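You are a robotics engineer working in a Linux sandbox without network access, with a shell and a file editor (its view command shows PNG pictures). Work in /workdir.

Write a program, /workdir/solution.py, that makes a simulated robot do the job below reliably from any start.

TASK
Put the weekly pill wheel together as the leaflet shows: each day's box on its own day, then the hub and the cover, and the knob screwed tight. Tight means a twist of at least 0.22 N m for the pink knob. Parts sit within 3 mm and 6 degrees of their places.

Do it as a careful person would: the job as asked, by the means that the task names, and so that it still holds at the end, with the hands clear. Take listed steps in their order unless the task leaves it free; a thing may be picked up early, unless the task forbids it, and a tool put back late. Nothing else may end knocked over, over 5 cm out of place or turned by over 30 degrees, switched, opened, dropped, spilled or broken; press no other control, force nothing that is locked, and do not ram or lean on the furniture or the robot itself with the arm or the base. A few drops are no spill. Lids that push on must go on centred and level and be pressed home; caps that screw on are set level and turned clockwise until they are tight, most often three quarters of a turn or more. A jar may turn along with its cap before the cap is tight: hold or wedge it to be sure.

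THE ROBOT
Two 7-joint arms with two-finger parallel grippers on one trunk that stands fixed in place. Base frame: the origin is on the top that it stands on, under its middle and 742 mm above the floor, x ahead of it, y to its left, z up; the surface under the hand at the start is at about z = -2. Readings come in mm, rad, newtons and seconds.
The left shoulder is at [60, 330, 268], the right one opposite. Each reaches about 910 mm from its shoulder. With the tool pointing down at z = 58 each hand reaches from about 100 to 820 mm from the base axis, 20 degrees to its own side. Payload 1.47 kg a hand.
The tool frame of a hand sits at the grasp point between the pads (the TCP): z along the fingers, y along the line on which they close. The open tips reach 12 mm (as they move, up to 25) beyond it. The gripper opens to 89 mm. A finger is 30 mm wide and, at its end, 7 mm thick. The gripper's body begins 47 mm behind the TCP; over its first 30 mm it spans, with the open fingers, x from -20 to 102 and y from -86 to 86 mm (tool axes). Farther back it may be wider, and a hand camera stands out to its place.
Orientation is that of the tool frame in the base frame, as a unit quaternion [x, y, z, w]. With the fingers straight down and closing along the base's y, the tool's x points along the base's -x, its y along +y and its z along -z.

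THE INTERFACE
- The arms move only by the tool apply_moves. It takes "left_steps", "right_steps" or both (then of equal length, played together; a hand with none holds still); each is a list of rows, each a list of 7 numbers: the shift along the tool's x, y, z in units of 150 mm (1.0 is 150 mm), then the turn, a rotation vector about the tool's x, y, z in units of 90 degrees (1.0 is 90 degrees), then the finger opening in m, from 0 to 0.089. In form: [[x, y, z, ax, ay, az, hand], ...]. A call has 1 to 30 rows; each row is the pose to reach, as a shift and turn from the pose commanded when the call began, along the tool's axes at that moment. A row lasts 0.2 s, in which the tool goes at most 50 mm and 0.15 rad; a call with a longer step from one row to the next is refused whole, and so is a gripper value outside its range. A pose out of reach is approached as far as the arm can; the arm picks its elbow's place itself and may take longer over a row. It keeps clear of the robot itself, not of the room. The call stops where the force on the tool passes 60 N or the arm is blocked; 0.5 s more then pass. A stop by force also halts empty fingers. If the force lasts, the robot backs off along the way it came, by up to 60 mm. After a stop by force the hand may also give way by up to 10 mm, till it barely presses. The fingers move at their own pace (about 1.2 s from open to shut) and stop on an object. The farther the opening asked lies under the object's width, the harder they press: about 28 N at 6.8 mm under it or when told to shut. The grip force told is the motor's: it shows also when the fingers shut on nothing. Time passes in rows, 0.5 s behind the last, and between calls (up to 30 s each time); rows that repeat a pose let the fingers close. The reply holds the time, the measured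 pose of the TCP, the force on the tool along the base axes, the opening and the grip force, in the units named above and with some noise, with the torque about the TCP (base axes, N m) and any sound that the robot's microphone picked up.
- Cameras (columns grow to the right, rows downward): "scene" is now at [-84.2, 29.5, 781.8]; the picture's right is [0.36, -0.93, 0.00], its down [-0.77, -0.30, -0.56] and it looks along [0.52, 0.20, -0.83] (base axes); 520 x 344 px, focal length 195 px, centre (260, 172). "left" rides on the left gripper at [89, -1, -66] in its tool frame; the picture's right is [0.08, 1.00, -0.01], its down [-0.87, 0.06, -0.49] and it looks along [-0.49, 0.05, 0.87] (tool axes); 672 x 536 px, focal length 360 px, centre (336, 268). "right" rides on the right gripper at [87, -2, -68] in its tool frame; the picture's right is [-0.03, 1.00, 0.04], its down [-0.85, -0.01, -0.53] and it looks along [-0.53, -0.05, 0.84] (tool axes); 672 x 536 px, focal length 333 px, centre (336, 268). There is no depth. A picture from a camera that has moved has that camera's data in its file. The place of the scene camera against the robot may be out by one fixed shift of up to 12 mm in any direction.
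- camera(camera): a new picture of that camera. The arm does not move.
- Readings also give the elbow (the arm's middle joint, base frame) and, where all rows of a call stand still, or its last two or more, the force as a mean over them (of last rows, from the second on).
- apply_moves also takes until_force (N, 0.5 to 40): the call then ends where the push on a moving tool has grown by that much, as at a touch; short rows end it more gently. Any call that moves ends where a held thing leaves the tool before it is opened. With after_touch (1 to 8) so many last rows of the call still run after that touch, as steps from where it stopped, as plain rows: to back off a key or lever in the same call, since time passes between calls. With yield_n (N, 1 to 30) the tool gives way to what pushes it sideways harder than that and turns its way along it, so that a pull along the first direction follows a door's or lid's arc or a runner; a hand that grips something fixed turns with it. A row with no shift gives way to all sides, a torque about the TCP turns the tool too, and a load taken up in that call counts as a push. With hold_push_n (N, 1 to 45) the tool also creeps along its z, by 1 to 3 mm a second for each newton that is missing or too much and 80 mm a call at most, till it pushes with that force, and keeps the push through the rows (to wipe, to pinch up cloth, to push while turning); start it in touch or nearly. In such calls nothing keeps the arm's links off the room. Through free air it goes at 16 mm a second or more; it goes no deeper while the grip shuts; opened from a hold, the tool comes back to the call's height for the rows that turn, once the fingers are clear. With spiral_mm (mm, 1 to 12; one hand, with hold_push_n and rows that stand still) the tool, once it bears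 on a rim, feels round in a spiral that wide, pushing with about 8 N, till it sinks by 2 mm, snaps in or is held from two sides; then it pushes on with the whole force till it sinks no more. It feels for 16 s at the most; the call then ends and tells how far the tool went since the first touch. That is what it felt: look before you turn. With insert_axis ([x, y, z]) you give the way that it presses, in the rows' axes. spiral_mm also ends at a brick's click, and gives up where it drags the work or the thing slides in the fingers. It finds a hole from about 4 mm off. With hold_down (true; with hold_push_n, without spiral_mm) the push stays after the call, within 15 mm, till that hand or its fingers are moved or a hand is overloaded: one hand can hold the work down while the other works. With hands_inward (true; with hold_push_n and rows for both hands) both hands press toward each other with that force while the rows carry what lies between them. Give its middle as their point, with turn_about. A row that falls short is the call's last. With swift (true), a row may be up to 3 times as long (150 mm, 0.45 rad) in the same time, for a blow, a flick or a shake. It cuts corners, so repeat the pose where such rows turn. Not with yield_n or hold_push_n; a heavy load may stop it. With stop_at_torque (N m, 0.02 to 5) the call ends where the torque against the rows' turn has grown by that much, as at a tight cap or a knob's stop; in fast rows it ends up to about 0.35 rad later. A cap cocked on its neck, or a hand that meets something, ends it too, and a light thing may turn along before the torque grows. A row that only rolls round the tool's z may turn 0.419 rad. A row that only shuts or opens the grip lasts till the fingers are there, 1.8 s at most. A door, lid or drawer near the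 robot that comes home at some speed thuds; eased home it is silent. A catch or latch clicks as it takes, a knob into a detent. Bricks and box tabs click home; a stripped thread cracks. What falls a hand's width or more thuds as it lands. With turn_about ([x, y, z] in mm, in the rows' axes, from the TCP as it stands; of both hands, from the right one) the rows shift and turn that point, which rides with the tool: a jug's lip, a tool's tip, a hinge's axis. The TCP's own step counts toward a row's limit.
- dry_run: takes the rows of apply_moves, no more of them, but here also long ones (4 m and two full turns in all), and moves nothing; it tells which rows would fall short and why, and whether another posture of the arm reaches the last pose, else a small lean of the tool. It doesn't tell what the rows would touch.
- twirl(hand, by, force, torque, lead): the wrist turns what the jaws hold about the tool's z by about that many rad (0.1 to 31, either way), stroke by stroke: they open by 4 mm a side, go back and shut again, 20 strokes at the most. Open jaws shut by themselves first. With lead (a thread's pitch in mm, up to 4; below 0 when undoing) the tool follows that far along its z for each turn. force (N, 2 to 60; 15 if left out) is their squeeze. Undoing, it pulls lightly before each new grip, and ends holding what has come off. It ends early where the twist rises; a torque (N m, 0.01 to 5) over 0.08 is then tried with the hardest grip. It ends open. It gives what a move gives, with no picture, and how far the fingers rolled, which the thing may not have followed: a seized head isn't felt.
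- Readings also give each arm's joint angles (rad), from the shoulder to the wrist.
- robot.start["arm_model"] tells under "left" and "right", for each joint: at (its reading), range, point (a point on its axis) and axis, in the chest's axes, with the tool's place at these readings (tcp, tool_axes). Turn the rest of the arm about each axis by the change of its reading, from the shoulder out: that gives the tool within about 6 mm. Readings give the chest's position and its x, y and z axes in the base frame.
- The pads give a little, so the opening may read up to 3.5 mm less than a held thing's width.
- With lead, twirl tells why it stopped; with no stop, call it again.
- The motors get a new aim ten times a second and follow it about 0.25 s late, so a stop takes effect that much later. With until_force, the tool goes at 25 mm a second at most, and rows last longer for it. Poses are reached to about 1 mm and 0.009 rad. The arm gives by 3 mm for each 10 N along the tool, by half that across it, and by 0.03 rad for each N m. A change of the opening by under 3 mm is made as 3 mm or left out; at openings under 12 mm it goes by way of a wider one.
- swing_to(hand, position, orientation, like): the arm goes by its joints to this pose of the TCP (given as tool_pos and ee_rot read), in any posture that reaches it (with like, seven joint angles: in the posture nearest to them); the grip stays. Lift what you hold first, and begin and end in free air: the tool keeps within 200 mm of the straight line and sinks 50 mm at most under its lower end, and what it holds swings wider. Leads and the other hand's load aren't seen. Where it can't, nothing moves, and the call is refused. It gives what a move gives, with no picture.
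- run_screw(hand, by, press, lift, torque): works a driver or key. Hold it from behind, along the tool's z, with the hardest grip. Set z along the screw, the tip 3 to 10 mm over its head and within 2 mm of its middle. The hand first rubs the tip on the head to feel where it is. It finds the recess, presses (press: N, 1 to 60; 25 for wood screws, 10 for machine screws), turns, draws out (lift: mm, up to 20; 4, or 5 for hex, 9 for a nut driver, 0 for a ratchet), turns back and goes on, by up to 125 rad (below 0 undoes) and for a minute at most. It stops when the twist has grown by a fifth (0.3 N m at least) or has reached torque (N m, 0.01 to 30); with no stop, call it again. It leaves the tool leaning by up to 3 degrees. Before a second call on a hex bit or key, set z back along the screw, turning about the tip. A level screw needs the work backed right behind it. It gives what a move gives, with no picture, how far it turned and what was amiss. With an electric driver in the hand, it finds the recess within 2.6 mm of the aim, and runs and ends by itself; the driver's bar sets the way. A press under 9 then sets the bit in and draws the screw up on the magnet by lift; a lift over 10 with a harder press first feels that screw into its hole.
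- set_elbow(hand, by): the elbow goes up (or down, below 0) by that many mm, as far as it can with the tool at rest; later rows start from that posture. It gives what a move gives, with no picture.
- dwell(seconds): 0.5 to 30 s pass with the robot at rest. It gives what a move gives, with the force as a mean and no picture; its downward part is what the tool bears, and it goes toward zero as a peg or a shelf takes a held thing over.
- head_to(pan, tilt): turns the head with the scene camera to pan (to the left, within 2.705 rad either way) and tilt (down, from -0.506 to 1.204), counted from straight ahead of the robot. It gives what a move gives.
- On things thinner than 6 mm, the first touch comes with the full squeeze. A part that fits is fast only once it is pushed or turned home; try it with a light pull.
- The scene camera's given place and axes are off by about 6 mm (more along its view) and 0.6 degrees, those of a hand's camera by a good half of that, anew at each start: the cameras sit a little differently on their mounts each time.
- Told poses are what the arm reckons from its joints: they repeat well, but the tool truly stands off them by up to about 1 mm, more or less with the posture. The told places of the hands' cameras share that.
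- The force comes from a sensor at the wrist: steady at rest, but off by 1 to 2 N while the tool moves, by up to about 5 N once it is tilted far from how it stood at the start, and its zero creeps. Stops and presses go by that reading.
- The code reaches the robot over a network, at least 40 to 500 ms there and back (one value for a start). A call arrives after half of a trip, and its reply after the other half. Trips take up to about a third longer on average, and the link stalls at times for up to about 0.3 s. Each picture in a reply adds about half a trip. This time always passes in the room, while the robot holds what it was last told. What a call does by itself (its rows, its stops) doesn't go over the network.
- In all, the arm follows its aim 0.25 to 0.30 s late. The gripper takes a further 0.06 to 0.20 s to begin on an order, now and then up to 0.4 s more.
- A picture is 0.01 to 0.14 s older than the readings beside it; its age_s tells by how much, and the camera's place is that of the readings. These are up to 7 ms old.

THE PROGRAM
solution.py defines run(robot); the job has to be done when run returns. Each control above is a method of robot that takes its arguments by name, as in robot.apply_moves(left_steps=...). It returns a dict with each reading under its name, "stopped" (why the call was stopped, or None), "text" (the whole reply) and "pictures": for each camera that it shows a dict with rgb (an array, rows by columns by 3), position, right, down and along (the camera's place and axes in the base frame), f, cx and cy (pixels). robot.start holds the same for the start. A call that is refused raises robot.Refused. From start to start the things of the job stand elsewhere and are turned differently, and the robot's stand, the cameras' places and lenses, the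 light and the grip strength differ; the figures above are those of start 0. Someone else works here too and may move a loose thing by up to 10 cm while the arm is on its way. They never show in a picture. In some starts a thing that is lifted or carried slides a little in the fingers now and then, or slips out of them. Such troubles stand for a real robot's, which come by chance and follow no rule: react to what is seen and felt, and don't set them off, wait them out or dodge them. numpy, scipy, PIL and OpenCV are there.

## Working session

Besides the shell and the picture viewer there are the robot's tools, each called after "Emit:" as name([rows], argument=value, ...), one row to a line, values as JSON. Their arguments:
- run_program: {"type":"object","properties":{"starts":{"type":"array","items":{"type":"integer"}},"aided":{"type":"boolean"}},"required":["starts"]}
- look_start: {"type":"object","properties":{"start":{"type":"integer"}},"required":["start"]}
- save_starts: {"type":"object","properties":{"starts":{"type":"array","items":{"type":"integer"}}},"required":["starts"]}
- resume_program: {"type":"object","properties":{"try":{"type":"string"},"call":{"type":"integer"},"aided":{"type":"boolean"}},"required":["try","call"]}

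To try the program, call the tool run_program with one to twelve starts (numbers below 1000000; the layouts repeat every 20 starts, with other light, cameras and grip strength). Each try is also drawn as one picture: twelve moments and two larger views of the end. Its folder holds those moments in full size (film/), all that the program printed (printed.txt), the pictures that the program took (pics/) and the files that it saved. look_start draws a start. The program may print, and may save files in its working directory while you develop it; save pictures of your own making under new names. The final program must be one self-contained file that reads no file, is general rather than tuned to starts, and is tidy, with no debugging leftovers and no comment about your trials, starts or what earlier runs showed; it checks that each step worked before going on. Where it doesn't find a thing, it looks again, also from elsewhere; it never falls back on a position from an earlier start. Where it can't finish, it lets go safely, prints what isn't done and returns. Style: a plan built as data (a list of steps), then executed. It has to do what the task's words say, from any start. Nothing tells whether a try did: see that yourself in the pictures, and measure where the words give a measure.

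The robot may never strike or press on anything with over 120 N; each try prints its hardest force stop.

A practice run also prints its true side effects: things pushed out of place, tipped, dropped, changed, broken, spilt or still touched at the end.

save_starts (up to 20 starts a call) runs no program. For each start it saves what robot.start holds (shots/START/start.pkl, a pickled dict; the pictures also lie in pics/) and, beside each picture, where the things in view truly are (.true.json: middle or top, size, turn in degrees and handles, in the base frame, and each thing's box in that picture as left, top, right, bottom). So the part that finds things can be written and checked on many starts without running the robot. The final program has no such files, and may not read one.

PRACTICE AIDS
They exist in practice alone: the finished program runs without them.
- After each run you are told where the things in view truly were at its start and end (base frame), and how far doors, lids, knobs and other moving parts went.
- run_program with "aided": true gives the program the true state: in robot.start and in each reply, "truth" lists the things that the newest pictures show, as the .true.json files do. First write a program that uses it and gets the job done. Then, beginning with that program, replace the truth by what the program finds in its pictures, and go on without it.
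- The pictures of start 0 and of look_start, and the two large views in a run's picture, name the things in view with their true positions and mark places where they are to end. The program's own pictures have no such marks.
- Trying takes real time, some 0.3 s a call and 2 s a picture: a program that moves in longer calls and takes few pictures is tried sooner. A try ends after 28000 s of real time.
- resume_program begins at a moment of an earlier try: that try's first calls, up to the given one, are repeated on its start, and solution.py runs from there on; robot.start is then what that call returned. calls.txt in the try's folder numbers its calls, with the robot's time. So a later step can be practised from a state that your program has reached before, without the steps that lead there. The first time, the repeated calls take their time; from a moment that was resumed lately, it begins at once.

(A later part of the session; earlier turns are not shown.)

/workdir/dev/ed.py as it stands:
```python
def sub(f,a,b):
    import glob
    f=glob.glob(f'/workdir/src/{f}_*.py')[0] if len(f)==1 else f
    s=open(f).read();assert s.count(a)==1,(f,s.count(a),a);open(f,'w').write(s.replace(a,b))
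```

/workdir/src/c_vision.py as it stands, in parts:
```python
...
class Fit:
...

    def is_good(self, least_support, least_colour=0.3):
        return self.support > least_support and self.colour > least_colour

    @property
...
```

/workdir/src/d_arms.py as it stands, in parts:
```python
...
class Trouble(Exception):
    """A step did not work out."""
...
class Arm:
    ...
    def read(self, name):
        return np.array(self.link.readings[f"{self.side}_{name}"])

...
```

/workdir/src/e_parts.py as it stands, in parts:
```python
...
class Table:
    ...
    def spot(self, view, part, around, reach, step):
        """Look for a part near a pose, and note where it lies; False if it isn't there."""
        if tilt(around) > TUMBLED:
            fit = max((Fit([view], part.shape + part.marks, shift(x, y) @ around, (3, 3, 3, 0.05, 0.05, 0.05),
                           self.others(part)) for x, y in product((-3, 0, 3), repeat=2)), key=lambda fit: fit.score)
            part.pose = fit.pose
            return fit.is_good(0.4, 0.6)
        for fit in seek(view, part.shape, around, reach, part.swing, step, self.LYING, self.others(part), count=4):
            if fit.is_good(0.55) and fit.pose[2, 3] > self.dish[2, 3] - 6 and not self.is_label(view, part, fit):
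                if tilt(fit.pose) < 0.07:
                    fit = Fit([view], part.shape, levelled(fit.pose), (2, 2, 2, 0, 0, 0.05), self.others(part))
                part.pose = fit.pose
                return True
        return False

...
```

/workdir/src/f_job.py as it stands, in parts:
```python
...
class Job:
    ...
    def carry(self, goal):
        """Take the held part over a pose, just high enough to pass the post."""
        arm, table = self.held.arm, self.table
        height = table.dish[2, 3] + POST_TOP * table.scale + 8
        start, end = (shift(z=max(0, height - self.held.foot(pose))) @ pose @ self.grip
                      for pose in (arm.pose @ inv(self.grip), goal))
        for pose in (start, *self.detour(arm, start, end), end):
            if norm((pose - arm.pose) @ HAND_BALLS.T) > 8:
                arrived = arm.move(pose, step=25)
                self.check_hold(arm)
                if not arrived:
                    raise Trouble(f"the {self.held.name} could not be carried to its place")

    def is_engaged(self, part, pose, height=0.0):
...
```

```bash
cd /workdir && cat dev/mk.sh dev/mk2.sh dev/wrap.py dev/inject.py dev/right2.py dev/rl.sh dev/res.py; ls runs | tail -5; ls runs/060*
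```

```text
#!/bin/bash
# mk.sh [final | extra python line]
cd /workdir
if [ "$1" = final ]; then cat src/?_*.py > solution.py; else cat src/?_*.py dev/wrap.py > solution.py; echo "$1" >> solution.py; fi
python -m py_compile solution.py && (python -m pyflakes solution.py 2>/dev/null; true)
#!/bin/bash
cd /workdir; cat src/?_*.py dev/wrap.py "$@" > solution.py; python -m py_compile solution.py


# ======== development wrapper
import pickle as _pk, time as _time, traceback as _tb
np.set_printoptions(suppress=True, precision=2, linewidth=250)
_run = run
class _G: n = 0; T = {}; out = None; depth = 0; fits = []; pic = 0; t = 0; stop_after = None; views = {}
def _log(*a):
    print(f'{_G.n:4d} ' + ' ' * _G.depth + ' '.join(f'{x:.2f}' if isinstance(x, (float, np.floating)) else str(x) for x in a), file=_G.out, flush=True)
class _Rec:
    def __init__(s, robot):
        s.r, s.start, s.Refused = robot, robot.start, robot.Refused; s.f = None if getattr(robot, 'replay', 0) is True else open('replies.pkl', 'wb'); s.note('start', {}, robot.start)
    def note(s, name, kw, o):
        if isinstance(o, dict):
            for x in o.get('truth', []): _G.T[x['name']] = x
            o = {**o, 'pictures': {k: {**p, 'rgb': None} for k, p in o.get('pictures', {}).items()}}
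        if s.f: _pk.dump((name, kw, o), s.f); s.f.flush()
    def __getattr__(s, name):
        def f(**kw):
            _G.n += 1
            try: o = getattr(s.r, name)(**kw)
            except s.Refused as e: s.note(name, kw, str(e)); _log('REFUSED', name, str(e)[:200]); raise
            s.note(name, kw, o); _G.t = o.get('t', _G.t)
            ex = {k: v for k, v in o.items() if k not in {'taken', 'stopped', 'text', 't', 'truth', 'pictures', 'arm_model', 'chest position', 'chest axes', 'head pan, tilt'} and not k.startswith(('left_', 'right_')) and 'allow a turn' not in k}
            ex = {k: v for k, v in ex.items() if not k.startswith('stopped in') and 'so far' not in k}
            if ex or o['stopped']: _log('#', name, (o['stopped'] or '').replace('the force on the tool changed by as much as was asked', 'touch').split(';')[0][:90], str(ex or '')[:220])
            return o
        return f
def _tn(p): return {'hub': 'gray hub', 'cover': 'clear cover', 'knob': 'pink knob', 'dish': 'pill wheel dish'}.get(p, p.replace(' box', ' day box'))
def _err(name, pose, h=0):
    x = _G.T.get(_tn(name))
    if pose is None: return f'none (true {x and (x["centre"], x["tilt"])})'
    s = f'at {pose[:3, 3].round(1)} tilt {np.degrees(tilt(pose)):.1f}'
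    if not x: return s + f' yaw {np.degrees(bearing(pose[:, 0])):.1f}'
    return s + f'/{x["tilt"]} err {np.r_[(pose @ shift(z=h / 2))[:2, 3] - x["centre"][:2], pose[2, 3] - x["foot_top_z"][0]].round(1)}' + (f' {np.degrees(wrap(bearing(pose[:, 0]) - np.radians(x["yaw"] - 90))):.1f}' if 'box' in name or name == 'dish' else '') + (f' yaw {x["yaw"]}' if name in ('dish', 'knob') else '')
def _hook(cls, name, after=None, quiet=False):
    g = getattr(cls, name)
    def f(self, *a, **k):
        if not quiet: _log('>', name, *[getattr(x, 'name', getattr(x, 'side', x if isinstance(x, str) else '')) for x in a], f't={_G.t}')
        _G.depth += 1; m = len(_G.fits)
        try: r = g(self, *a, **k)
        except Trouble as e: _log('TROUBLE', name, e); raise
        finally: _G.depth -= 1
        if after: _log(' ', name, *after(self, r, *a), 'scores', ' '.join(dict.fromkeys(f'{x.support * 100:.0f}/{x.colour * 100:.0f}' for x in sorted(_G.fits[m:], key=lambda x: -x.score)[:4]))) if len(_G.fits) > m else _log(' ', name, *after(self, r, *a))
        return r
    f.__name__ = name; setattr(cls, name, f)
_fi = Fit.__init__
def _fit(self, views, *a, **k):
    _fi(self, views, *a, **k); self.n = _G.n; _G.fits.append(self)
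    if _G.n in _G.views: self.views = views
Fit.__init__ = _fit
for _n in 'survey install screw_on tighten inspect recover find find_dish move_aside set_down brace'.split(): _hook(Job, _n)
_hook(Job, 'calibrate', lambda s, r, side: [s.table.scale * 156, _G.T.get(_tn('dish'), {}).get('size'), _err('dish', s.table.dish), getattr(s, side).camera_correction[:3, 3], _G.fits[-1].score])
_hook(Job, 'pick', lambda s, r, p, g: [p.name, 'lean', tilt(p.arm.pose @ DOWN), 'w', round(g.width), 'to', tilt(p.most_upright(g.tool)), g.direct, 'roll', p.arm.roll(p.arm.pose), 'gap', p.arm.gap - g.width, 'room', p.arm.room(p.arm.pose, s.table.obstacles)], True)
_hook(Job, 'see_held', lambda s, r, a: [_err(s.held.name, a.pose @ inv(s.grip), s.held.height), 'in tool', inv(s.grip)[:3, 3].round(1), 'misfit', np.array(s.held.misfit(inv(s.table.dish) @ a.pose @ inv(s.grip))), 'sc', max(f.score for f in _G.fits[-6:-2])], True)
_hook(Job, 'see_knob', lambda s, r, *a: [r, _err('knob', s.table.knob.pose)], True)
_hook(Arm, 'twist', lambda s, r, *a: [r, 'F', s.read('wrist_force'), 'T', s.read('torque'), [_G.T.get(_tn(n), {}).get('yaw') for n in ('knob', 'dish')]], True)
_hook(Table, 'spot', lambda s, r, v, p, *a: [p.name, r, _err(p.name, p.pose if r else None, p.height)], True)
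_hook(Table, 'spot_any_way_up', lambda s, r, v, p: [p.name, r, _err(p.name, p.pose, p.height)], True)
_hook(Table, 'track_dish', lambda s, r, *a: [r, _err('dish', s.dish)], True)
_hook(Table, 'spot_dish', lambda s, r, *a: [r, _err('dish', s.dish)], True)
_hook(Table, 'spot_leaflet', lambda s, r, *a: [r, (s.leaflet_pose @ shift(96.5))[:3, 3], np.degrees(bearing(s.leaflet_pose[:, 0])) - 90, [_G.T.get('pill wheel leaflet', {}).get(k) for k in ('centre', 'yaw')]], True)
_hook(Table, 'clear_place', lambda s, r, *a: [r[:3, 3]], True)
_hook(Table, 'check_seats', lambda s, r, v, ps: [_err('dish', s.dish), '|', *[f'{p.name[:3]}{"" if p.in_dish is not None else "!!"}{np.array(p.misfit(inv(s.dish) @ p.pose)) if p.pose is not None else None}' for p in ps if p is ps[-1] or p.in_dish is None], _err(ps[-1].name, ps[-1].pose, ps[-1].height)], True)
def _collect():
    pick, see, seqs = Job.pick, Job.see_held, []
    def p2(s, part, g): pick(s, part, g); seqs.append(dict(name=part.name, scale=part.scale, grip=s.grip.copy(), looks=[]))
    def s2(s, arm):
        part = s.held
        try: return see(s, arm)
        finally:
            seqs[-1]['looks'].append(dict(n=_G.n, side=arm.side, corr=arm.camera_correction.copy(), tool=arm.pose, gap=arm.gap))
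            if s.link.robot.f: _pk.dump(seqs, open('held.pkl', 'wb'))
    Job.pick, Job.see_held = p2, s2
_collect()
PLAN = [(getattr(Job, a.__name__), *r) for a, *r in PLAN]
def run(robot):
    _G.out = _G.out or open('log.txt', 'w'); t = _time.process_time()
    if _G.stop_after: del PLAN[_G.stop_after:]
    try: _run(_Rec(robot))
    finally: _log('cpu', _time.process_time() - t)
def _inject(chance=1.0, only=None):
    carry, play, done, state = Job.carry, Arm.play, set(), {}
    def c2(s, goal):
        state.setdefault('rng', np.random.default_rng(int(s.table.scale * 1e6)))
        p = s.held
        if p.name not in done and (only is None or any(k in p.name for k in only)):
            done.add(p.name)
            if state['rng'].random() < chance:
                state['left'] = state['rng'].uniform(0.1, 1) * (60 + norm((goal - p.pose)[:2, 3])); state['name'] = p.name
        try: return carry(s, goal)
        finally: state.pop('left', None)
    def p2(s, steps, **o):
        if 'left' in state:
            d = np.cumsum(norm(np.diff(np.r_[[np.zeros(3)], [x[:3, 3] for x in steps]], axis=0), axis=1))
            if d[-1] >= state['left']:
                k = int(np.argmax(d >= state.pop('left'))); steps = (list(steps) + [steps[-1]] * 3)[:k + 3]
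                rows = [np.r_[x[:3, 3] / 150, rotvec(x) / (np.pi / 2), (s.asked_gap if i < k - 1 else s.gap + 3) / 1000].tolist() for i, x in enumerate(steps)]
                s.link.call('apply_moves', **{s.side + '_steps': rows}); play(s, [np.eye(4)])
                x = _G.T[_tn(state['name'])]; _log('# DROPPED', state['name'], x['centre'], x['tilt'], 'from dish', round(norm(np.subtract(x['centre'], _G.T[_tn('dish')]['centre'])[:2])))
                return False
            state['left'] -= d[-1]
        return play(s, steps, **o)
    Job.carry, Arm.play = c2, p2
import glob as _glob
def restore(job):
    for S in _pk.loads(b'\x80\x04\x95\xeak\x00\x00\x00\x00\x00\x00]\x94(}\x94(\x8c\x05scale\x94\x8c\x16numpy._core.multiarray\x94\x8c\x06scalar\x94\x93\x94\x8c\x05numpy\x94\x8c\x05dtype\x94\x93\x94\x8c\x02f8\x94\x89\x88\x87\x94R\x94(K\x03\x8c\x01<\x94NNNJ\xff\xff\xff\xffJ\xff\xff\xff\xffK\x00t\x94bC\x08s\x1f:\x1f\xd6\xb5\xed?\x94\x86\x94R\x94\x8c\x04dish\x94h\x03\x8c\x0c_reconstruct\x94\x93\x94h\x06\x8c\x07ndarray\x94\x93\x94K\x00\x85\x94C\x01b\x94\x87\x94R\x94(K\x01K\x04K\x04\x86\x94h\x08\x8c\x02f8\x94\x89\x88\x87\x94R\x94(K\x03h\x0cNNNJ\xff\xff\xff\xffJ\xff\xff\xff\xffK\x00t\x94b\x89C\x80\x0c\xc6\x10\xbd\xe8!\xef\xbf\x8f\xf8\x04?L\x9a\xcd\xbfAp-\x0b\xf2\xb1\x91<\xd1\xb2#\xa9o\xb3p@\x90\xf8\x04?L\x9a\xcd?\x0c\xc6\x10\xbd\xe8!\xef\xbf\xca\xd0\xc9\r\x938\xed\xbcrU\x9d\xc9\xea\x15V@%\x17\xfd}\x0f/\xcd<\xfcQ\x10(\x08M\xec\xbc\xff\xff\xff\xff\xff\xff\xef?y4\xb8#c\xef"\xc0\x00\x00\x00\x00\x00\x00\x00\x00\x00\x00\x00\x00\x00\x00\x00\x00\x00\x00\x00\x00\x00\x00\x00\x00\x00\x00\x00\x00\x00\x00\xf0?\x94t\x94b\x8c\x05first\x94h\x13h\x15K\x00\x85\x94h\x17\x87\x94R\x94(K\x01K\x04K\x04\x86\x94h\x1d\x89C\x80\xd7\x11u\xa2\xd4"\xef\xbf\x9d\xc5\xe8\x91\xc6\x8a\xcd\xbf\x81\x03,\x8d\xb5\x10\xe1\xbc\xa7\xdbHi\xa6\x98p@\x9e\xc5\xe8\x91\xc6\x8a\xcd?\xd7\x11u\xa2\xd4"\xef\xbf`\xa9^\r\xb2g\xaa<\xf1d\tt@DV@|[\x96\xf8D\xfc\xe0\xbc\x02?\x92\xe8\xb3\xa9\xb2\xbc\x00\x00\x00\x00\x00\x00\xf0?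 )M(\x16\x9d!\xc0\x00\x00\x00\x00\x00\x00\x00\x00\x00\x00\x00\x00\x00\x00\x00\x00\x00\x00\x00\x00\x00\x00\x00\x00\x00\x00\x00\x00\x00\x00\xf0?\x94t\x94b\x8c\x07leaflet\x94h\x13h\x15K\x00\x85\x94h\x17\x87\x94R\x94(K\x01K\x04K\x04\x86\x94h\x1d\x89C\x806\xa2\x8e\xde\xbc\xe0\xef?1\xea\x19/\xfdW\xb6?\x90\xa8\xf6\x08Q\xf8\x94<9l_^5\xf5}@1\xea\x19/\xfdW\xb6\xbf6\xa2\x8e\xde\xbc\xe0\xef?\x9e\xf8a\t\xa21\x8e\xbc\x9b\t\xb0\x94:rR@\x15f_\xd0&5\x96\xbc\x0cb\xc9m\nk\x8a<\x00\x00\x00\x00\x00\x00\xf0?\x7f\x9d\x0e\xa5\x8b\xd7\n@\x00\x00\x00\x00\x00\x00\x00\x00\x00\x00\x00\x00\x00\x00\x00\x00\x00\x00\x00\x00\x00\x00\x00\x00\x00\x00\x00\x00\x00\x00\xf0?\x94t\x94b\x8c\x07lsolids\x94]\x94h\x13h\x15K\x00\x85\x94h\x17\x87\x94R\x94(K\x01K\x06K\x04\x86\x94h\x1d\x89C\xc03\xea\x19/\xfdW\xb6\xbf8\xa2\x8e\xde\xbc\xe0\xef\xbf?b\xc9m\nk\x8a\xbcv\x08Ln\xf7YT\xc0K\x87\x1c\xf8w\xee\xdd?\x92R\xb6\x8d\xbe\xfa\xa4\xbf\x07\'mO\x1bA\xec?I\xd2IL^\xfd\x7f\xc03\xea\x19/\xfdW\xb6?8\xa2\x8e\xde\xbc\xe0\xef??b\xc9m\nk\x8a<\xe2\xfdl$\x82)u\xc0K\x87\x1c\xf8w\xee\xdd\xbf\x92R\xb6\x8d\xbe\xfa\xa4?\x07\'mO\x1bA\xec\xbf\x92\xa4\x93\x98\xbc\xdaj@\x1c\xca\x1f\xf7\x80%\xec\xbfOi1Us\xba\xb3?{P$t\xd2\x0b\xde?5\xd5/,z\xf7y@\x1c\xca\x1f\xf7\x80%\xec?Oi1Us\xba\xb3\xbf{P$t\xd2\x0b\xde\xbf\x9b\xea\x17\x16\xbd[\x86\xc0\x94t\x94ba\x8c\x05parts\x94]\x94(h\x13h\x15K\x00\x85\x94h\x17\x87\x94R\x94(K\x01K\x04K\x04\x86\x94h\x1d\x89C\x80@x\x851\xd3K\xef?\xaa\x03h\x83\xa5\xb2\xca\xbf\x86\xf2\xf02/~\xb6\xbc2\x14\xfcm\xf8}s@\xac\x03h\x83\xa5\xb2\xca?@x\x851\xd3K\xef?\xea\xc0>\x1cT%\xe4\xbc\x86\xb5(^\xf6\xa1X@\xcd\x87k#\x91\xce\xcb<K!\x17)\xc5\x1d\xe3<\x00\x00\x00\x00\x00\x00\xf0?@g\xd3_iv\x14\xc0\x00\x00\x00\x00\x00\x00\x00\x00\x00\x00\x00\x00\x00\x00\x00\x00\x00\x00\x00\x00\x00\x00\x00\x00\x00\x00\x00\x00\x00\x00\xf0?\x94t\x94bh\x13h\x15K\x00\x85\x94h\x17\x87\x94R\x94(K\x01K\x04K\x04\x86\x94h\x1d\x89C\x80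,\xcdS\xcf}\xe9\xec\xbf\xea\xd0\x88\xbf\xe7m\xdb?@\x13<&\xef\xb7v\xbc\xbc\x13_\xde;\xf0D\xc0\xeb\xd0\x88\xbf\xe7m\xdb\xbf,\xcdS\xcf}\xe9\xec\xbf\x00\x9a\xf8n\xb2j\x81<\xd8L\x8d\xa2\xd2M4\xc0"E=\xe2vcV\xbc\xcc\xea\x99\xb3\xbf\x9a\x84<\x01\x00\x00\x00\x00\x00\xf0?@xn\x05z\x1b\x12@\x00\x00\x00\x00\x00\x00\x00\x00\x00\x00\x00\x00\x00\x00\x00\x00\x00\x00\x00\x00\x00\x00\x00\x00\x00\x00\x00\x00\x00\x00\xf0?\x94t\x94b\x8c\x04left\x94\x87\x94h\x13h\x15K\x00\x85\x94h\x17\x87\x94R\x94(K\x01K\x04K\x04\x86\x94h\x1d\x89C\x80H\x0b\xa3\x9d%:\xdc?\xd0\x88\x06P.\xb8\xec\xbf\x8b>%\xe0\x88\x1d\xb7\xbcF\x0f%\x07T\x04r@\xd0\x88\x06P.\xb8\xec?H\x0b\xa3\x9d%:\xdc?a\xc6Y\x94M\xb4\xe3\xbc5\x00\x11e\xf5R`@\xddz\xdd\xabj\xf5\xe2<\x01\xa45*\xb2c\xc8<\xff\xff\xff\xff\xff\xff\xef?l\xa8L\x9c\x07.\x14\xc0\x00\x00\x00\x00\x00\x00\x00\x00\x00\x00\x00\x00\x00\x00\x00\x00\x00\x00\x00\x00\x00\x00\x00\x00\x00\x00\x00\x00\x00\x00\xf0?\x94t\x94bh\x13h\x15K\x00\x85\x94h\x17\x87\x94R\x94(K\x01K\x04K\x04\x86\x94h\x1d\x89C\x80\n\xab\x9f\x90\x9dm\xcc\xbf\x92\xa29\x99g3\xef?\x7fH\x17\xae\x12\xbc\xc4; \xac/\xb7.\x07\'\xc0\x93\xa29\x99g3\xef\xbf\n\xab\x9f\x90\x9dm\xcc\xbf0\xae\xd2 a\xdbq\xbc\xa8\xe9>\xde\x1c\x07G\xc0h\x99\x81-\xa2hq\xbcz\xeb(\xdaw\xceO\xbc\x01\x00\x00\x00\x00\x00\xf0?\xce6\xf5\xc8\xdbc\x12@\x00\x00\x00\x00\x00\x00\x00\x00\x00\x00\x00\x00\x00\x00\x00\x00\x00\x00\x00\x00\x00\x00\x00\x00\x00\x00\x00\x00\x00\x00\xf0?\x94t\x94bhE\x87\x94NNhE\x87\x94NNhE\x87\x94NNhE\x87\x94NNhE\x87\x94NNhE\x87\x94NN\x8c\x05right\x94\x87\x94h\x13h\x15K\x00\x85\x94h\x17\x87\x94R\x94(K\x01K\x04K\x04\x86\x94h\x1d\x89C\x80jB\xcc\xff\xff\xff\xef?kP\xa9\x05\xba\xc5\xfc>\\\xf5c\xcbd\x04\xa5<G\xba\x1e\t?7q@jP\xa9\x05\xba\xc5\xfc\xbejB\xcc\xff\xff\xff\xef?\'\x8e\xa3Ch\x03u\xbc\x84}\xe7\xfa\x93\x97e\xc0b\x8ev\x84i\x04\xa5\xbc$\x7f+\xe89\x02u<\x00\x00\x00\x00\x00\x00\xf0?\x0ci\x0c\xce\x1d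 \x07\xc0\x00\x00\x00\x00\x00\x00\x00\x00\x00\x00\x00\x00\x00\x00\x00\x00\x00\x00\x00\x00\x00\x00\x00\x00\x00\x00\x00\x00\x00\x00\xf0?\x94t\x94bNhY\x87\x94NNhY\x87\x94e\x8c\x04arms\x94]\x94(h\x13h\x15K\x00\x85\x94h\x17\x87\x94R\x94(K\x01K\x04K\x04\x86\x94h\x1d\x89C\x80\xd5~\xc7\xda\xef\xff\xef?\xcef\x96xM\x94\x01\xbf\x1c\x83\xbe\xfeh\x12p?E\\u)\x16\xfb\xd4?;\xd7B\xe9P}\x01?g80\xff\xff\xff\xef?\xba\xf1\x9c\x19\x03\xeb\x06?\x8a,\xca\xfd\x81\x9b\xe8\xbf\n\xa8\x0eci\x12p\xbfw!\xca\x18f\xd9\x06\xbf\xb6q\x91\xda\xef\xff\xef?\xf8y+m\xae\xd6\x15@\x00\x00\x00\x00\x00\x00\x00\x00\x00\x00\x00\x00\x00\x00\x00\x00\x00\x00\x00\x00\x00\x00\x00\x00\x00\x00\x00\x00\x00\x00\xf0?\x94t\x94bh\x05h\x0bC\x08f\\\x80[I\xd0"\xc0\x94\x86\x94R\x94\x86\x94h\x13h\x15K\x00\x85\x94h\x17\x87\x94R\x94(K\x01K\x04K\x04\x86\x94h\x1d\x89C\x80N\x9b\xec\xd4\xfb\xff\xef?\xf4@\xd8\x93\xb6H\x11?\xdb\xf7\xb3\x9d\xf9R`?S\xc0\xa0\xe9\xf0\xa2\xf8?[&Kl\x08<\r\xbf\xc1~\x0c\xac\xe4\xff\xef?\xfd\x80J\x16\xbd\xe8t\xbf\xab\xa9\xae,\x0b\x10\xf7\xbf\x90\x84T_\xa0S`\xbf\x05Gi\x89\x9c\xe8t?\xa3\xf3\xf5\x82\xe0\xff\xef?\xd2\x87<\xca8\x10\x00@\x00\x00\x00\x00\x00\x00\x00\x00\x00\x00\x00\x00\x00\x00\x00\x00\x00\x00\x00\x00\x00\x00\x00\x00\x00\x00\x00\x00\x00\x00\xf0?\x94t\x94bh\x05h\x0bC\x08 )M(\x16\x9d!\xc0\x94\x86\x94R\x94\x86\x94e\x8c\x01n\x94K\xc8\x8c\x05views\x94]\x94}\x94\x8c\x03pic\x94}\x94\x8c\x08position\x94h\x13h\x15K\x00\x85\x94h\x17\x87\x94R\x94(K\x01K\x03\x85\x94h\x1d\x89C\x18\x00\x00\x00\x00\x00xw@\x9a\x99\x99\x99\x99\xe9h@\xcd\xcc\xcc\xcc\xcc\xf4q@\x94t\x94bssa\x8c\x05truth\x94}\x94(\x8c\x0fpill wheel dish\x94}\x94(\x8c\x04name\x94\x8c\x0fpill wheel dish\x94\x8c\x06centre\x94]\x94(G@p\xa0\x00\x00\x00\x00\x00G@V\x00\x00\x00\x00\x00\x00G@3\x00\x00\x0< truncated 57312 characters >0\x00\x00\x00\x00\x00\x00\x00\x00\x00\x00\xf0?\x94t\x94b\x8c\x07lsolids\x94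]\x94h\x13h\x15K\x00\x85\x94h\x17\x87\x94R\x94(K\x01K\x06K\x04\x86\x94jP\x04\x00\x00\x89C\xc0O\xff\x1e\x1f\xf5&\xb3?\\_\xc9\xde\n\xe9\xef\xbf\x0fOh\xf3 qH\xbc\xc5\xec\xe9\xc2\x1dFa\xc0\x7f\xb2\xc1)D\xf6\xdd?\xcdR\x9b&\x99\xfb\xa1?\x06\'mO\x1bA\xec?"=\xb1\x03\xf7\xe1\x80\xc0O\xff\x1e\x1f\xf5&\xb3\xbf\\_\xc9\xde\n\xe9\xef?\x0fOh\xf3 qH<\x9d\t\x8b\x1e\xf1\x9cq\xc0\x7f\xb2\xc1)D\xf6\xdd\xbf\xcdR\x9b&\x99\xfb\xa1\xbf\x06\'mO\x1bA\xec\xbf\x86\xf4\xc4\x0e\xdcgn@\x01\x14\xda\x1c\xd6,\xec\xbf\xd1\xa9\x8a\xf5\r\xe9\xb0\xbf|P$t\xd2\x0b\xde?\xbdm\'\xd2\xd3z}@\x01\x14\xda\x1c\xd6,\xec?\xd1\xa9\x8a\xf5\r\xe9\xb0?|P$t\xd2\x0b\xde\xbf\xde\xb6\x13\xe9i\x1d\x88\xc0\x94t\x94ba\x8c\x05parts\x94]\x94(h\x13h\x15K\x00\x85\x94h\x17\x87\x94R\x94(K\x01K\x04K\x04\x86\x94jP\x04\x00\x00\x89C\x80<\xfc\x1e\x18\x03}\xee\xbf\xed\xd1\xbe\x184p\xd3?\x9f\x0fj\x9f\xba%\xea<ck\x12b\xa7dp@\xec\xd1\xbe\x184p\xd3\xbf=\xfc\x1e\x18\x03}\xee\xbf\xd8\x8dK\x8e_\x17\xbf<u*q\x1e\x8b\xdf\\@\xa6\xbf@0\xb3\x17\xea<\xb0%\x92\xe8z\xf4\xc0\xbc\x00\x00\x00\x00\x00\x00\xf0?@^x\x899\xd4\x10\xc0\x00\x00\x00\x00\x00\x00\x00\x00\x00\x00\x00\x00\x00\x00\x00\x00\x00\x00\x00\x00\x00\x00\x00\x00\x00\x00\x00\x00\x00\x00\xf0?\x94t\x94bh\x13h\x15K\x00\x85\x94h\x17\x87\x94R\x94(K\x01K\x04K\x04\x86\x94jP\x04\x00\x00\x89C\x80\x9a\xf7\xaan\xa6\xc9\xec\xbf\xcb\xc4U\xdf\x9c\xf2\xdb?\xb0\xf2\xb9\xe6\xfaW\xae\xbc\xd0\xb2\xc4Im\xabE\xc0\xca\xc4U\xdf\x9c\xf2\xdb\xbf\x9b\xf7\xaan\xa6\xc9\xec\xbf\x10hH#\x95_\x93<\xc8\x9a\xb9c\x1385\xc0\xa0\xcf~\x11P\x11\xa7\xbc\x04\x06\xa3\xb7\x00\xf7\xa5<\x00\x00\x00\x00\x00\x00\xf0?\xb8\x95&H\xd1\xac\x12@\x00\x00\x00\x00\x00\x00\x00\x00\x00\x00\x00\x00\x00\x00\x00\x00\x00\x00\x00\x00\x00\x00\x00\x00\x00\x00\x00\x00\x00\x00\xf0?\x94t\x94b\x8c\x04left\x94\x87\x94h\x13h\x15K\x00\x85\x94h\x17\x87\x94R\x94(K\x01K\x04K\x04\x86\x94jP\x04\x00\x00\x89C\x80g\xd6\x9c\xc8\xdd\xd3\xd6\xbfG\x9c\x030.\xe5\xed?\xa4\x16E\x1c\x83\t\xec<\xe1T\xd4\xc0\xdf$r@H\x9c\x030.\xe5\xed\xbfh\xd6\x9c\xc8\xdd\xd3\xd6\xbf\xb4\xeb\xa6>\x95\xf2\xb6<\x10\x92\xfc\xfa17U@\x8a\x06fD7\\\xd9<\xd5\x18\xb9\x08\x80+\xe9\xbc\x00\x00\x00\x00\x00\x00\xf0?_\xe1\xca\'\xf2@\x10\xc0\x00\x00\x00\x00\x00\x00\x00\x00\x00\x00\x00\x00\x00\x00\x00\x00\x00\x00\x00\x00\x00\x00\x00\x00\x00\x00\x00\x00\x00\x00\xf0?\x94t\x94bh\x13h\x15K\x00\x85\x94h\x17\x87\x94R\x94(K\x01K\x04K\x04\x86\x94jP\x04\x00\x00\x89C\x80\xe7r\xfe\x12\xd0\x1b\xcc\xbfRJ]\x16\t8\xef?\x00W@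\x9d.\x8bn<\xa0&\x00\xf6\xe1y&\xc0SJ]\x16\t8\xef\xbf\xecr\xfe\x12\xd0\x1b\xcc\xbf [\xab\x06Z\xecp\xbc\xc2W\x82\x88l\xc4G\xc0\x80\\\xae\x0f\x1ePj\xbc\x00\xbe;\xc2\x89\x9dr\xbc\x00\x00\x00\x00\x00\x00\xf0?\xef\x12\xd4\xa9\x18@\x13@\x00\x00\x00\x00\x00\x00\x00\x00\x00\x00\x00\x00\x00\x00\x00\x00\x00\x00\x00\x00\x00\x00\x00\x00\x00\x00\x00\x00\x00\x00\xf0?\x94t\x94bjx\x04\x00\x00\x87\x94NNjx\x04\x00\x00\x87\x94NNjx\x04\x00\x00\x87\x94NNjx\x04\x00\x00\x87\x94NNjx\x04\x00\x00\x87\x94NNjx\x04\x00\x00\x87\x94NN\x8c\x05right\x94\x87\x94h\x13h\x15K\x00\x85\x94h\x17\x87\x94R\x94(K\x01K\x04K\x04\x86\x94jP\x04\x00\x00\x89C\x80\x0b\xb8\xdc\xff\xff\xff\xef?\x88\xef\xf2\x07X\xc2\xf7>y\xbb.\x03Y\x89_\xbc4lm@\x17\xcdx@\x88\xef\xf2\x07X\xc2\xf7\xbe\x0b\xb8\xdc\xff\xff\xff\xef?\xd0\xd62\x1d\xba\xdb\x91\xbc\x84 Xk/\xf5W\xc0\xbd3\xc1\xb6\xb0\x87_<4\xeef\n\xbd\xdb\x91<\x00\x00\x00\x00\x00\x00\xf0?\xa0\x01\xcbQ+\xad\x10\xc0\x00\x00\x00\x00\x00\x00\x00\x00\x00\x00\x00\x00\x00\x00\x00\x00\x00\x00\x00\x00\x00\x00\x00\x00\x00\x00\x00\x00\x00\x00\xf0?\x94t\x94bNj\x8c\x04\x00\x00\x87\x94NNj\x8c\x04\x00\x00\x87\x94e\x8c\x04arms\x94]\x94(h\x13h\x15K\x00\x85\x94h\x17\x87\x94R\x94(K\x01K\x04K\x04\x86\x94jP\x04\x00\x00\x89C\x80\x7f\x19<\x96\xb2\xff\xef?W\xea@\xd3\xd7k\x81\xbf\x139\x08\xaem\xd5S\xbfW\xa0\xd9\x90:\x97\x00\xc0\xb4\xcb::\xe4i\x81?\t\xd9\x80s\xaa\xff\xef?*\x9c\x81\xd3\x0f\xf7h\xbf0\xfa\xfbl\xa9\x14\xe8\xbf\xdb\xa38\xbf\xf3AT?\x07\xcemf=\xe1h?(/\x98\xb9\xf4\xff\xef?\xdb\x87\xc0{\xf2]\x08@\x00\x00\x00\x00\x00\x00\x00\x00\x00\x00\x00\x00\x00\x00\x00\x00\x00\x00\x00\x00\x00\x00\x00\x00\x00\x00\x00\x00\x00\x00\xf0?\x94t\x94bh\x05h\x0bC\x08\xa3\xad \xe1\x94<"\xc0\x94\x86\x94R\x94\x86\x94h\x13h\x15K\x00\x85\x94h\x17\x87\x94R\x94(K\x01K\x04K\x04\x86\x94jP\x04\x00\x00\x89C\x80\x1ff\xde\x80D\xff\xef?\xbe\xba=(\x92\x87\x84\xbfp\x12\xa5\xc1\xd0\x1f\x82\xbfk\x8azO\xb1\x00\xed?\xfc\x86\xc1\xf7v\x8b\x84?M\xf1\xea\xcf\x95\xff\xef?f}_`\xcc\x0eJ?,\xad.\x14cu\x04\xc0\xc7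;\xba\xb3f\x1b\x82?\xb5h\xbc\xb5\xeb\xf6L\xbfst\x806\xad\xff\xef?\xbf\xe9\xc2\xb5\xa86\x13\xc0\x00\x00\x00\x00\x00\x00\x00\x00\x00\x00\x00\x00\x00\x00\x00\x00\x00\x00\x00\x00\x00\x00\x00\x00\x00\x00\x00\x00\x00\x00\xf0?\x94t\x94bh\x05h\x0bC\x08\x8f\xe0S\x14\xc8o"\xc0\x94\x86\x94R\x94\x86\x94ehyK\xc3\x8c\x05views\x94]\x94}\x94h}}\x94h\x7fh\x13h\x15K\x00\x85\x94h\x17\x87\x94R\x94(K\x01K\x03\x85\x94jP\x04\x00\x00\x89C\x18\x9a\x99\x99\x99\x99\xd9w@fffff\x96i@33333\x0br@\x94t\x94bssa\x8c\x05truth\x94}\x94(\x8c\x0fpill wheel dish\x94}\x94(\x8c\x04name\x94\x8c\x0fpill wheel dish\x94\x8c\x06centre\x94]\x94(G@s0\x00\x00\x00\x00\x00G@`@\x00\x00\x00\x00\x00G@3\x00\x00\x00\x00\x00\x00e\x8c\x04size\x94]\x94(G@b\xc0\x00\x00\x00\x00\x00G@b\xc0\x00\x00\x00\x00\x00G@M\x00\x00\x00\x00\x00\x00e\x8c\x03yaw\x94G@T\xc0\x00\x00\x00\x00\x00\x8c\x04tilt\x94K\x00\x8c\nfoot_top_z\x94]\x94(G\xc0$\x00\x00\x00\x00\x00\x00G@H\x00\x00\x00\x00\x00\x00eu\x8c\x0bred day box\x94}\x94(j\xba\x04\x00\x00\x8c\x0bred day box\x94j\xbc\x04\x00\x00]\x94(G@u\xc0\x00\x00\x00\x00\x00G@c`\x00\x00\x00\x00\x00G@.\x00\x00\x00\x00\x00\x00ej\xbe\x04\x00\x00]\x94(G@M\x80\x00\x00\x00\x00\x00G@F\x80\x00\x00\x00\x00\x00G@:\x00\x00\x00\x00\x00\x00ej\xc0\x04\x00\x00G@[\xc0\x00\x00\x00\x00\x00j\xc1\x04\x00\x00K\x0ej\xc2\x04\x00\x00]\x94(G\xc0\x14\x00\x00\x00\x00\x00\x00G@A\x80\x00\x00\x00\x00\x00eu\x8c\x0eorange day box\x94}\x94(j\xba\x04\x00\x00\x8c\x0eorange day box\x94j\xbc\x04\x00\x00]\x94(G@r`\x00\x00\x00\x00\x00G@o \x00\x00\x00\x00\x00G@$\x00\x00\x00\x00\x00\x00ej\xbe\x04\x00\x00]\x94(G@M\x80\x00\x00\x00\x00\x00G@F\x80\x00\x00\x00\x00\x00G@:\x00\x00\x00\x00\x00\x00ej\xc0\x04\x00\x00G@Q\xc0\x00\x00\x00\x00\x00j\xc1\x04\x00\x00K\x0bj\xc2\x04\x00\x00]\x94(G\xc0"\x00\x00\x00\x00\x00\x00G@>\x00\x00\x00\x00\x00\x00eu\x8c\x0eyellow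 day box\x94}\x94(j\xba\x04\x00\x00\x8c\x0eyellow day box\x94j\xbc\x04\x00\x00]\x94(G@r \x00\x00\x00\x00\x00G@U\x00\x00\x00\x00\x00\x00G@ \x00\x00\x00\x00\x00\x00ej\xbe\x04\x00\x00]\x94(G@M\x80\x00\x00\x00\x00\x00G@F\x80\x00\x00\x00\x00\x00G@:\x00\x00\x00\x00\x00\x00ej\xc0\x04\x00\x00G\xc04\x00\x00\x00\x00\x00\x00j\xc1\x04\x00\x00K\x00j\xc2\x04\x00\x00]\x94(G\xc0\x14\x00\x00\x00\x00\x00\x00G@5\x00\x00\x00\x00\x00\x00eu\x8c\rgreen day box\x94}\x94(j\xba\x04\x00\x00\x8c\rgreen day box\x94j\xbc\x04\x00\x00]\x94(G@pP\x00\x00\x00\x00\x00G@\\\xc0\x00\x00\x00\x00\x00G@ \x00\x00\x00\x00\x00\x00ej\xbe\x04\x00\x00]\x94(G@M\x80\x00\x00\x00\x00\x00G@F\x80\x00\x00\x00\x00\x00G@:\x00\x00\x00\x00\x00\x00ej\xc0\x04\x00\x00G\xc0R\x00\x00\x00\x00\x00\x00j\xc1\x04\x00\x00K\x00j\xc2\x04\x00\x00]\x94(G\xc0\x14\x00\x00\x00\x00\x00\x00G@5\x00\x00\x00\x00\x00\x00eu\x8c\x0cteal day box\x94}\x94(j\xba\x04\x00\x00\x8c\x0cteal day box\x94j\xbc\x04\x00\x00]\x94(G@t\xc0\x00\x00\x00\x00\x00G@r\xd0\x00\x00\x00\x00\x00G@,\x00\x00\x00\x00\x00\x00ej\xbe\x04\x00\x00]\x94(G@M\x80\x00\x00\x00\x00\x00G@F\x80\x00\x00\x00\x00\x00G@:\x00\x00\x00\x00\x00\x00ej\xc0\x04\x00\x00G@``\x00\x00\x00\x00\x00j\xc1\x04\x00\x00KZj\xc2\x04\x00\x00]\x94(G\xc06\x00\x00\x00\x00\x00\x00G@I\x00\x00\x00\x00\x00\x00eu\x8c\x0cblue day box\x94}\x94(j\xba\x04\x00\x00\x8c\x0cblue day box\x94j\xbc\x04\x00\x00]\x94(G@x\xb0\x00\x00\x00\x00\x00G@n\xe0\x00\x00\x00\x00\x00G@*\x00\x00\x00\x00\x00\x00ej\xbe\x04\x00\x00]\x94(G@M\x80\x00\x00\x00\x00\x00G@F\x80\x00\x00\x00\x00\x00G@:\x00\x00\x00\x00\x00\x00ej\xc0\x04\x00\x00G@`\x80\x00\x00\x00\x00\x00j\xc1\x04\x00\x00K\nj\xc2\x04\x00\x00]\x94(G\xc0\x1c\x00\x00\x00\x00\x00\x00G@@\x00\x00\x00\x00\x00\x00eu\x8c\x0epurple day box\x94}\x94(j\xba\x04\x00\x00\x8c\x0epurple day box\x94j\xbc\x04\x00\x00]\x94(G@q@\x00\x00\x00\x00\x00G@r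 \x00\x00\x00\x00\x00G@\x1c\x00\x00\x00\x00\x00\x00ej\xbe\x04\x00\x00]\x94(G@M\x80\x00\x00\x00\x00\x00G@F\x80\x00\x00\x00\x00\x00G@:\x00\x00\x00\x00\x00\x00ej\xc0\x04\x00\x00G\xc0W@\x00\x00\x00\x00\x00j\xc1\x04\x00\x00K\x00j\xc2\x04\x00\x00]\x94(G\xc0\x18\x00\x00\x00\x00\x00\x00G@4\x00\x00\x00\x00\x00\x00eu\x8c\x08gray hub\x94}\x94(j\xba\x04\x00\x00\x8c\x08gray hub\x94j\xbc\x04\x00\x00]\x94(G@v\xd0\x00\x00\x00\x00\x00G\xc0^\x80\x00\x00\x00\x00\x00G@0\x00\x00\x00\x00\x00\x00ej\xbe\x04\x00\x00]\x94(G@9\x00\x00\x00\x00\x00\x00G@9\x00\x00\x00\x00\x00\x00G@;\x00\x00\x00\x00\x00\x00ej\xc0\x04\x00\x00G@@\x00\x00\x00\x00\x00\x00j\xc1\x04\x00\x00KZj\xc2\x04\x00\x00]\x94(G\xbf\xf0\x00\x00\x00\x00\x00\x00G@@\x80\x00\x00\x00\x00\x00eu\x8c\x0bclear cover\x94}\x94(j\xba\x04\x00\x00\x8c\x0bclear cover\x94j\xbc\x04\x00\x00]\x94(G@x\xc0\x00\x00\x00\x00\x00G\xc0X@\x00\x00\x00\x00\x00G@\x14\x00\x00\x00\x00\x00\x00ej\xbe\x04\x00\x00]\x94(G@b\xc0\x00\x00\x00\x00\x00G@b\xc0\x00\x00\x00\x00\x00G@5\x00\x00\x00\x00\x00\x00ej\xc0\x04\x00\x00G@V@\x00\x00\x00\x00\x00j\xc1\x04\x00\x00K\x00j\xc2\x04\x00\x00]\x94(G\xc0\x14\x00\x00\x00\x00\x00\x00G@0\x00\x00\x00\x00\x00\x00eu\x8c\tpink knob\x94}\x94(j\xba\x04\x00\x00\x8c\tpink knob\x94j\xbc\x04\x00\x00]\x94(G@}\xe0\x00\x00\x00\x00\x00G\xc0f\xa0\x00\x00\x00\x00\x00G@"\x00\x00\x00\x00\x00\x00ej\xbe\x04\x00\x00]\x94(G@?\x00\x00\x00\x00\x00\x00G@?\x00\x00\x00\x00\x00\x00G@4\x00\x00\x00\x00\x00\x00ej\xc0\x04\x00\x00G\xc0P\xc0\x00\x00\x00\x00\x00j\xc1\x04\x00\x00K\x9aj\xc2\x04\x00\x00]\x94(G\xc0"\x00\x00\x00\x00\x00\x00G@;\x00\x00\x00\x00\x00\x00eu\x8c\x12pill wheel leaflet\x94}\x94(j\xba\x04\x00\x00\x8c\x12pill wheel leaflet\x94j\xbc\x04\x00\x00]\x94(G@\x83@\x00\x00\x00\x00\x00G@^\x00\x00\x00\x00\x00\x00G@^\xc0\x00\x00\x00\x00\x00ej\xbe\x04\x00\x00]\x94(G@z@\x00\x00\x00\x00\x00G@h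 \x00\x00\x00\x00\x00G@p\x90\x00\x00\x00\x00\x00ej\xc0\x04\x00\x00G\xc0U\x00\x00\x00\x00\x00\x00j\xc1\x04\x00\x00K\x00j\xc2\x04\x00\x00]\x94(G\xc0$\x00\x00\x00\x00\x00\x00G@p\x00\x00\x00\x00\x00\x00eu\x8c\x0cday box tray\x94}\x94(j\xba\x04\x00\x00\x8c\x0cday box tray\x94j\xbc\x04\x00\x00]\x94(G@v\x00\x00\x00\x00\x00\x00G@w\xb0\x00\x00\x00\x00\x00G\xc0\x10\x00\x00\x00\x00\x00\x00ej\xbe\x04\x00\x00]\x94(G@r \x00\x00\x00\x00\x00G@n\x80\x00\x00\x00\x00\x00G@$\x00\x00\x00\x00\x00\x00ej\xc0\x04\x00\x00G\xc0U\x00\x00\x00\x00\x00\x00j\xc1\x04\x00\x00K\x00j\xc2\x04\x00\x00]\x94(G\xc0$\x00\x00\x00\x00\x00\x00G?\xf0\x00\x00\x00\x00\x00\x00eu\x8c\ncover tray\x94}\x94(j\xba\x04\x00\x00\x8c\ncover tray\x94j\xbc\x04\x00\x00]\x94(G@x\x00\x00\x00\x00\x00\x00G\xc0b \x00\x00\x00\x00\x00G\xc0\x10\x00\x00\x00\x00\x00\x00ej\xbe\x04\x00\x00]\x94(G@r\x00\x00\x00\x00\x00\x00G@j`\x00\x00\x00\x00\x00G@&\x00\x00\x00\x00\x00\x00ej\xc0\x04\x00\x00G\xc0V\xc0\x00\x00\x00\x00\x00j\xc1\x04\x00\x00K\x00j\xc2\x04\x00\x00]\x94(G\xc0$\x00\x00\x00\x00\x00\x00G@\x00\x00\x00\x00\x00\x00\x00eu\x8c\x0fblue pajama top\x94}\x94(\x8c\x04name\x94\x8c\x0fblue pajama top\x94\x8c\x06centre\x94]\x94(G@r0\x00\x00\x00\x00\x00G@\x84\x98\x00\x00\x00\x00\x00G@4\x00\x00\x00\x00\x00\x00e\x8c\x07corners\x94]\x94(]\x94(G@h\xc0\x00\x00\x00\x00\x00G@\x82\xe0\x00\x00\x00\x00\x00G\xc0"\x00\x00\x00\x00\x00\x00e]\x94(G@u\xf0\x00\x00\x00\x00\x00G@\x81\xb8\x00\x00\x00\x00\x00G\x00\x00\x00\x00\x00\x00\x00\x00e]\x94(G@x`\x00\x00\x00\x00\x00G@\x850\x00\x00\x00\x00\x00G@I\x80\x00\x00\x00\x00\x00e]\x94(G@j\x00\x00\x00\x00\x00\x00G@\x87\xa8\x00\x00\x00\x00\x00G\xc0 \x00\x00\x00\x00\x00\x00ee\x8c\x05top_z\x94G@V\x80\x00\x00\x00\x00\x00\x8c\x0bown_corners\x94]\x94(]\x94(G@s\xb0\x00\x00\x00\x00\x00G@\x84\xf8\x00\x00\x00\x00\x00G@\x00\x00\x00\x00\x00\x00\x00e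]\x94(G@r@\x00\x00\x00\x00\x00G@\x850\x00\x00\x00\x00\x00G\xc0 \x00\x00\x00\x00\x00\x00e]\x94(G@k\xe0\x00\x00\x00\x00\x00G@\x87(\x00\x00\x00\x00\x00G\xc0"\x00\x00\x00\x00\x00\x00e]\x94(G@t\x80\x00\x00\x00\x00\x00G@\x81\x98\x00\x00\x00\x00\x00G@\x18\x00\x00\x00\x00\x00\x00ee\x8c\tlies_open\x94G?\xcc(\xf5\xc2\x8f\\)\x8c\x04neck\x94]\x94(G@n@\x00\x00\x00\x00\x00G@\x83\xe0\x00\x00\x00\x00\x00G\xc0 \x00\x00\x00\x00\x00\x00euuue.'):
        if np.allclose(S['views'][-1]['pic']['position'], job.link.readings['pictures']['left']['position'], atol=.5): break
    else: raise SystemExit
    t = job.table; t.set_scale(S['scale']); t.dish, t.first_dish, t.leaflet_pose, t.leaflet = S['dish'], S['first'], S['leaflet'], Shape(solids=S['lsolids']); _G.T.update(S['truth'])
    for p, (a, b, side) in zip(t.parts, S['parts']): p.pose, p.in_dish, p.arm = a, b, side and getattr(job, side)
    for p in t.parts: p.first_pose = shift(*_G.T['day box tray' if p in t.boxes else 'cover tray']['centre']) @ shift(y=0 if p in t.boxes else -80)
    for a, (c, h) in zip((job.left, job.right), S['arms']): a.camera_correction, a.table_height, a.is_calibrated = c, h, True
def righting(job):
    t = job.table; lost = [p for p in t.parts if p.pose is None]; true = lambda p: _G.T[_tn(p.name)]
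    for a in (job.right, job.left):
        views = list(job.look_round(a))
        for p in lost:
            if p.arm is a: t.spot_any_way_up(views, p)
    for p in sorted(lost, key=lambda p: (p.arm.side, -true(p)['centre'][2])):
        t0, n = true(p)['tilt'], 0
        if t0 < 15: continue
        for n in range(3):
            try:
                job.fetch(p); job.carry(p.pose); r = true(p)['tilt']; job.set_down(p.pose); break
            except Trouble as e: _log('TROUBLE', e); job.recover(); r = 'FAILED'
        print(p.name, t0, '->', r, 'troubles', n)
PLAN[:] = [(restore,), (righting,)]
#!/bin/bash
d=$(ls -dt /workdir/runs/${1:-*}* | head -1); grep -E "spot|pick|TROUBLE|REFUSED|#|clear_place" $d/log.txt | grep -vE "spot_dish|# [a-z_]+ +\{.(stops|hardest)" | sed -E 's/ +/ /g; s/ box//; s/scores ([0-9/]+).*/\1/; s/apply_moves stopped in //; s/\((left|right) hand\)//; s/spot_any_way_up/ANY/; s/True at \[[^]]*\]//' | cut -c1-150 | tail -n +${2:-1} | head -${3:-70}
"""res.py run : a short digest of each try of a run"""
import sys,glob,re;sys.path.insert(0,'/workdir/dev')
from replay import *
for d in sorted(glob.glob(f'/workdir/runs/{int(sys.argv[1]):03d}_*'),key=os.path.getmtime):
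    s=d.split('start')[-1];L=open(d+'/log.txt').read().split('\n');R=replies(f'{sys.argv[1]}/{s}')
    tw=[o['right_torque'][2] for n,kw,o in R if 'turn_about' in kw and 'stop_at_torque' not in kw]
    print(f'== {s}: aside',sum('> move_aside' in l for l in L),'finds',sum('> find ' in l for l in L),'held looks',sum(' see_held at' in l for l in L),'strokes',sum('stop_at_torque' in kw for n,kw,o in R),'twists',len(tw),tw[-8:])
    for l in L:
        if re.search(r'^ *\d+  TROUBLE|REFUSED|!!|left the tool|short|sound|blocked|thud|crack|over 60',l) or ('#' in l and not re.search('touch|torque grew',l)): print('  ',re.sub(r' +',' ',re.sub(r'at \[.*?\| ','',l))[:170])
056_start210
057_start205
058_start209
059_start210
060_start203
calls.txt
film
film.png
log.txt
pics
printed.txt
replies.pkl
solution.py
```

```bash
cd /workdir && grep -nE "orange" runs/060_start203/log.txt | sed -E 's/ +/ /g' | cut -c1-200 | head -40
```

```text
12: 18 spot_any_way_up orange box True at [337.6 179.2 15.9] tilt 178.8/180 err [ 0.9 0.2 24.9] -179.8 scores 96/91
84: 189 spot orange box True at [337.3 178.4 15.8] tilt 179.1/180 err [ 0.1 0.5 24.8] -179.0 scores 80/81 79/81
85: 193 pick orange box lean 0.52 w 43 to 1.54 False roll -0.04 gap 0.19 room 14.10
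86: 193 > move_aside orange box t=971.8
89: 200 > find orange box t=991.7
94: 210 spot_any_way_up orange box True at [187.6 539.6 8.1] tilt 91.0/90 err [-1.7 0. 33.1] -89.9 scores 71/100 67/100 67/94 63/94
96: 215 spot orange box False none (true ([200.0, 533.0, 10.0], 90)) scores 83/44 69/44
97: 215 > find orange box t=1040.2
102: 224 spot_any_way_up orange box True at [188.1 538.5 9.5] tilt 91.9/90 err [-1.1 -0.9 34.5] -89.8 scores 71/91 69/93 68/93 57/100
104: 229 spot orange box False none (true ([200.0, 533.0, 10.0], 90)) scores 84/50 83/50
105: 229 > find orange box t=1086.7
110: 238 spot_any_way_up orange box True at [187. 539.6 8.1] tilt 92.2/90 err [-2.3 0.2 33.1] -89.8 scores 70/100 68/100 68/95
112: 243 spot orange box False none (true ([200.0, 533.0, 10.0], 90)) scores 77/51 76/51
113: 243 > find orange box t=1133.7
118: 252 spot_any_way_up orange box True at [187.5 539.1 8.3] tilt 91.2/90 err [-1.8 -0.3 33.3] -89.5 scores 67/100 66/93 64/93 72/80
120: 257 spot orange box False none (true ([200.0, 533.0, 10.0], 90)) scores 81/42 80/42 68/44
121: 257 > find orange box t=1179.7
126: 266 spot_any_way_up orange box True at [187.5 539.2 8. ] tilt 91.2/90 err [-1.7 -0.2 33. ] -89.4 scores 72/100 66/100 69/80
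128: 271 spot orange box False none (true ([200.0, 533.0, 10.0], 90)) scores 82/43 72/45 67/44
129: 271 > find orange box t=1228.0
134: 280 spot_any_way_up orange box True at [187.7 539.3 8.7] tilt 91.2/90 err [-1.5 -0.1 33.7] -89.4 scores 71/100 69/100 58/100 60/96
136: 285 spot orange box False none (true ([200.0, 533.0, 10.0], 90)) scores 81/50 77/50 76/50
137: 285 TROUBLE the orange box is not where it was seen
141: 288 > find orange box t=1280.7
146: 296 spot_any_way_up orange box False none (true ([200.0, 533.0, 10.0], 90)) scores 64/100 63/100 64/93
147: 296 spot orange box False none (true ([200.0, 533.0, 10.0], 90)) scores 51/65 52/63 52/57 39/64
148: 296 spot orange box False none (true ([200.0, 533.0, 10.0], 90)) scores 38/84 37/85 31/86 40/62
149: 296 spot orange box False none (true ([200.0, 533.0, 10.0], 90)) scores 40/84 35/84 48/61 32/78
150: 296 spot orange box False none (true ([200.0, 533.0, 10.0], 90)) scores 52/72 52/68 37/67 33/63
151: 296 spot orange box False none (true ([200.0, 533.0, 10.0], 90)) scores 51/71 50/60 35/67 24/84
152: 296 spot orange box False none (true ([200.0, 533.0, 10.0], 90)) scores 46/79 44/73 26/83 33/64
153: 296 spot orange box False none (true ([200.0, 533.0, 10.0], 90)) scores 47/64 46/62 29/65 18/77
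154: 296 spot orange box False none (true ([200.0, 533.0, 10.0], 90)) scores 36/72 36/63 22/73 20/77
155: 296 spot orange box False none (true ([200.0, 533.0, 10.0], 90)) scores 38/60 28/62 24/64 20/74
156: 296 spot orange box False none (true ([200.0, 533.0, 10.0], 90)) scores 51/75 44/69 43/67 37/72
157: 296 spot orange box False none (true ([200.0, 533.0, 10.0], 90)) scores 39/70 35/75 22/89 25/68
158: 296 spot orange box False none (true ([200.0, 533.0, 10.0], 90)) scores 40/76 35/81 22/92 27/67
164: 305 spot_any_way_up orange box False none (true ([200.0, 533.0, 10.0], 90)) scores 78/100 65/100 52/86 71/62
165: 305 spot orange box False none (true ([200.0, 533.0, 10.0], 90)) scores 29/56 31/47 7/55
166: 305 spot orange box False none (true ([200.0, 533.0, 10.0], 90)) scores 31/56 35/46 26/46 9/55
```

```bash
cd /workdir && python - <<'E'
exec(open('dev/ed.py').read())
sub('e', "            return fit.is_good(0.4, 0.6)\n", "            return fit.is_good(0.4) and fit.score > 0.25\n")
sub('c', "    def is_good(self, least_support, least_colour=0.3):\n        return self.support > least_support and self.colour > least_colour\n", "    def is_good(self, least_support):\n        return self.support > least_support and self.colour > 0.3\n")
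sub('f', """                if not arrived:
                    raise Trouble(f"the {self.held.name} could not be carried""", """                if not arrived:
                    self.held.failed_grips.append(self.held.pose @ self.grip)
                    raise Trouble(f"the {self.held.name} could not be carried""")
E
grep -n "is_good(" src/* | grep -E "is_good\([^)]*,"; dev/mk.sh
```

```text
src/c_vision.py:112:    def is_good(self, least_support):
```

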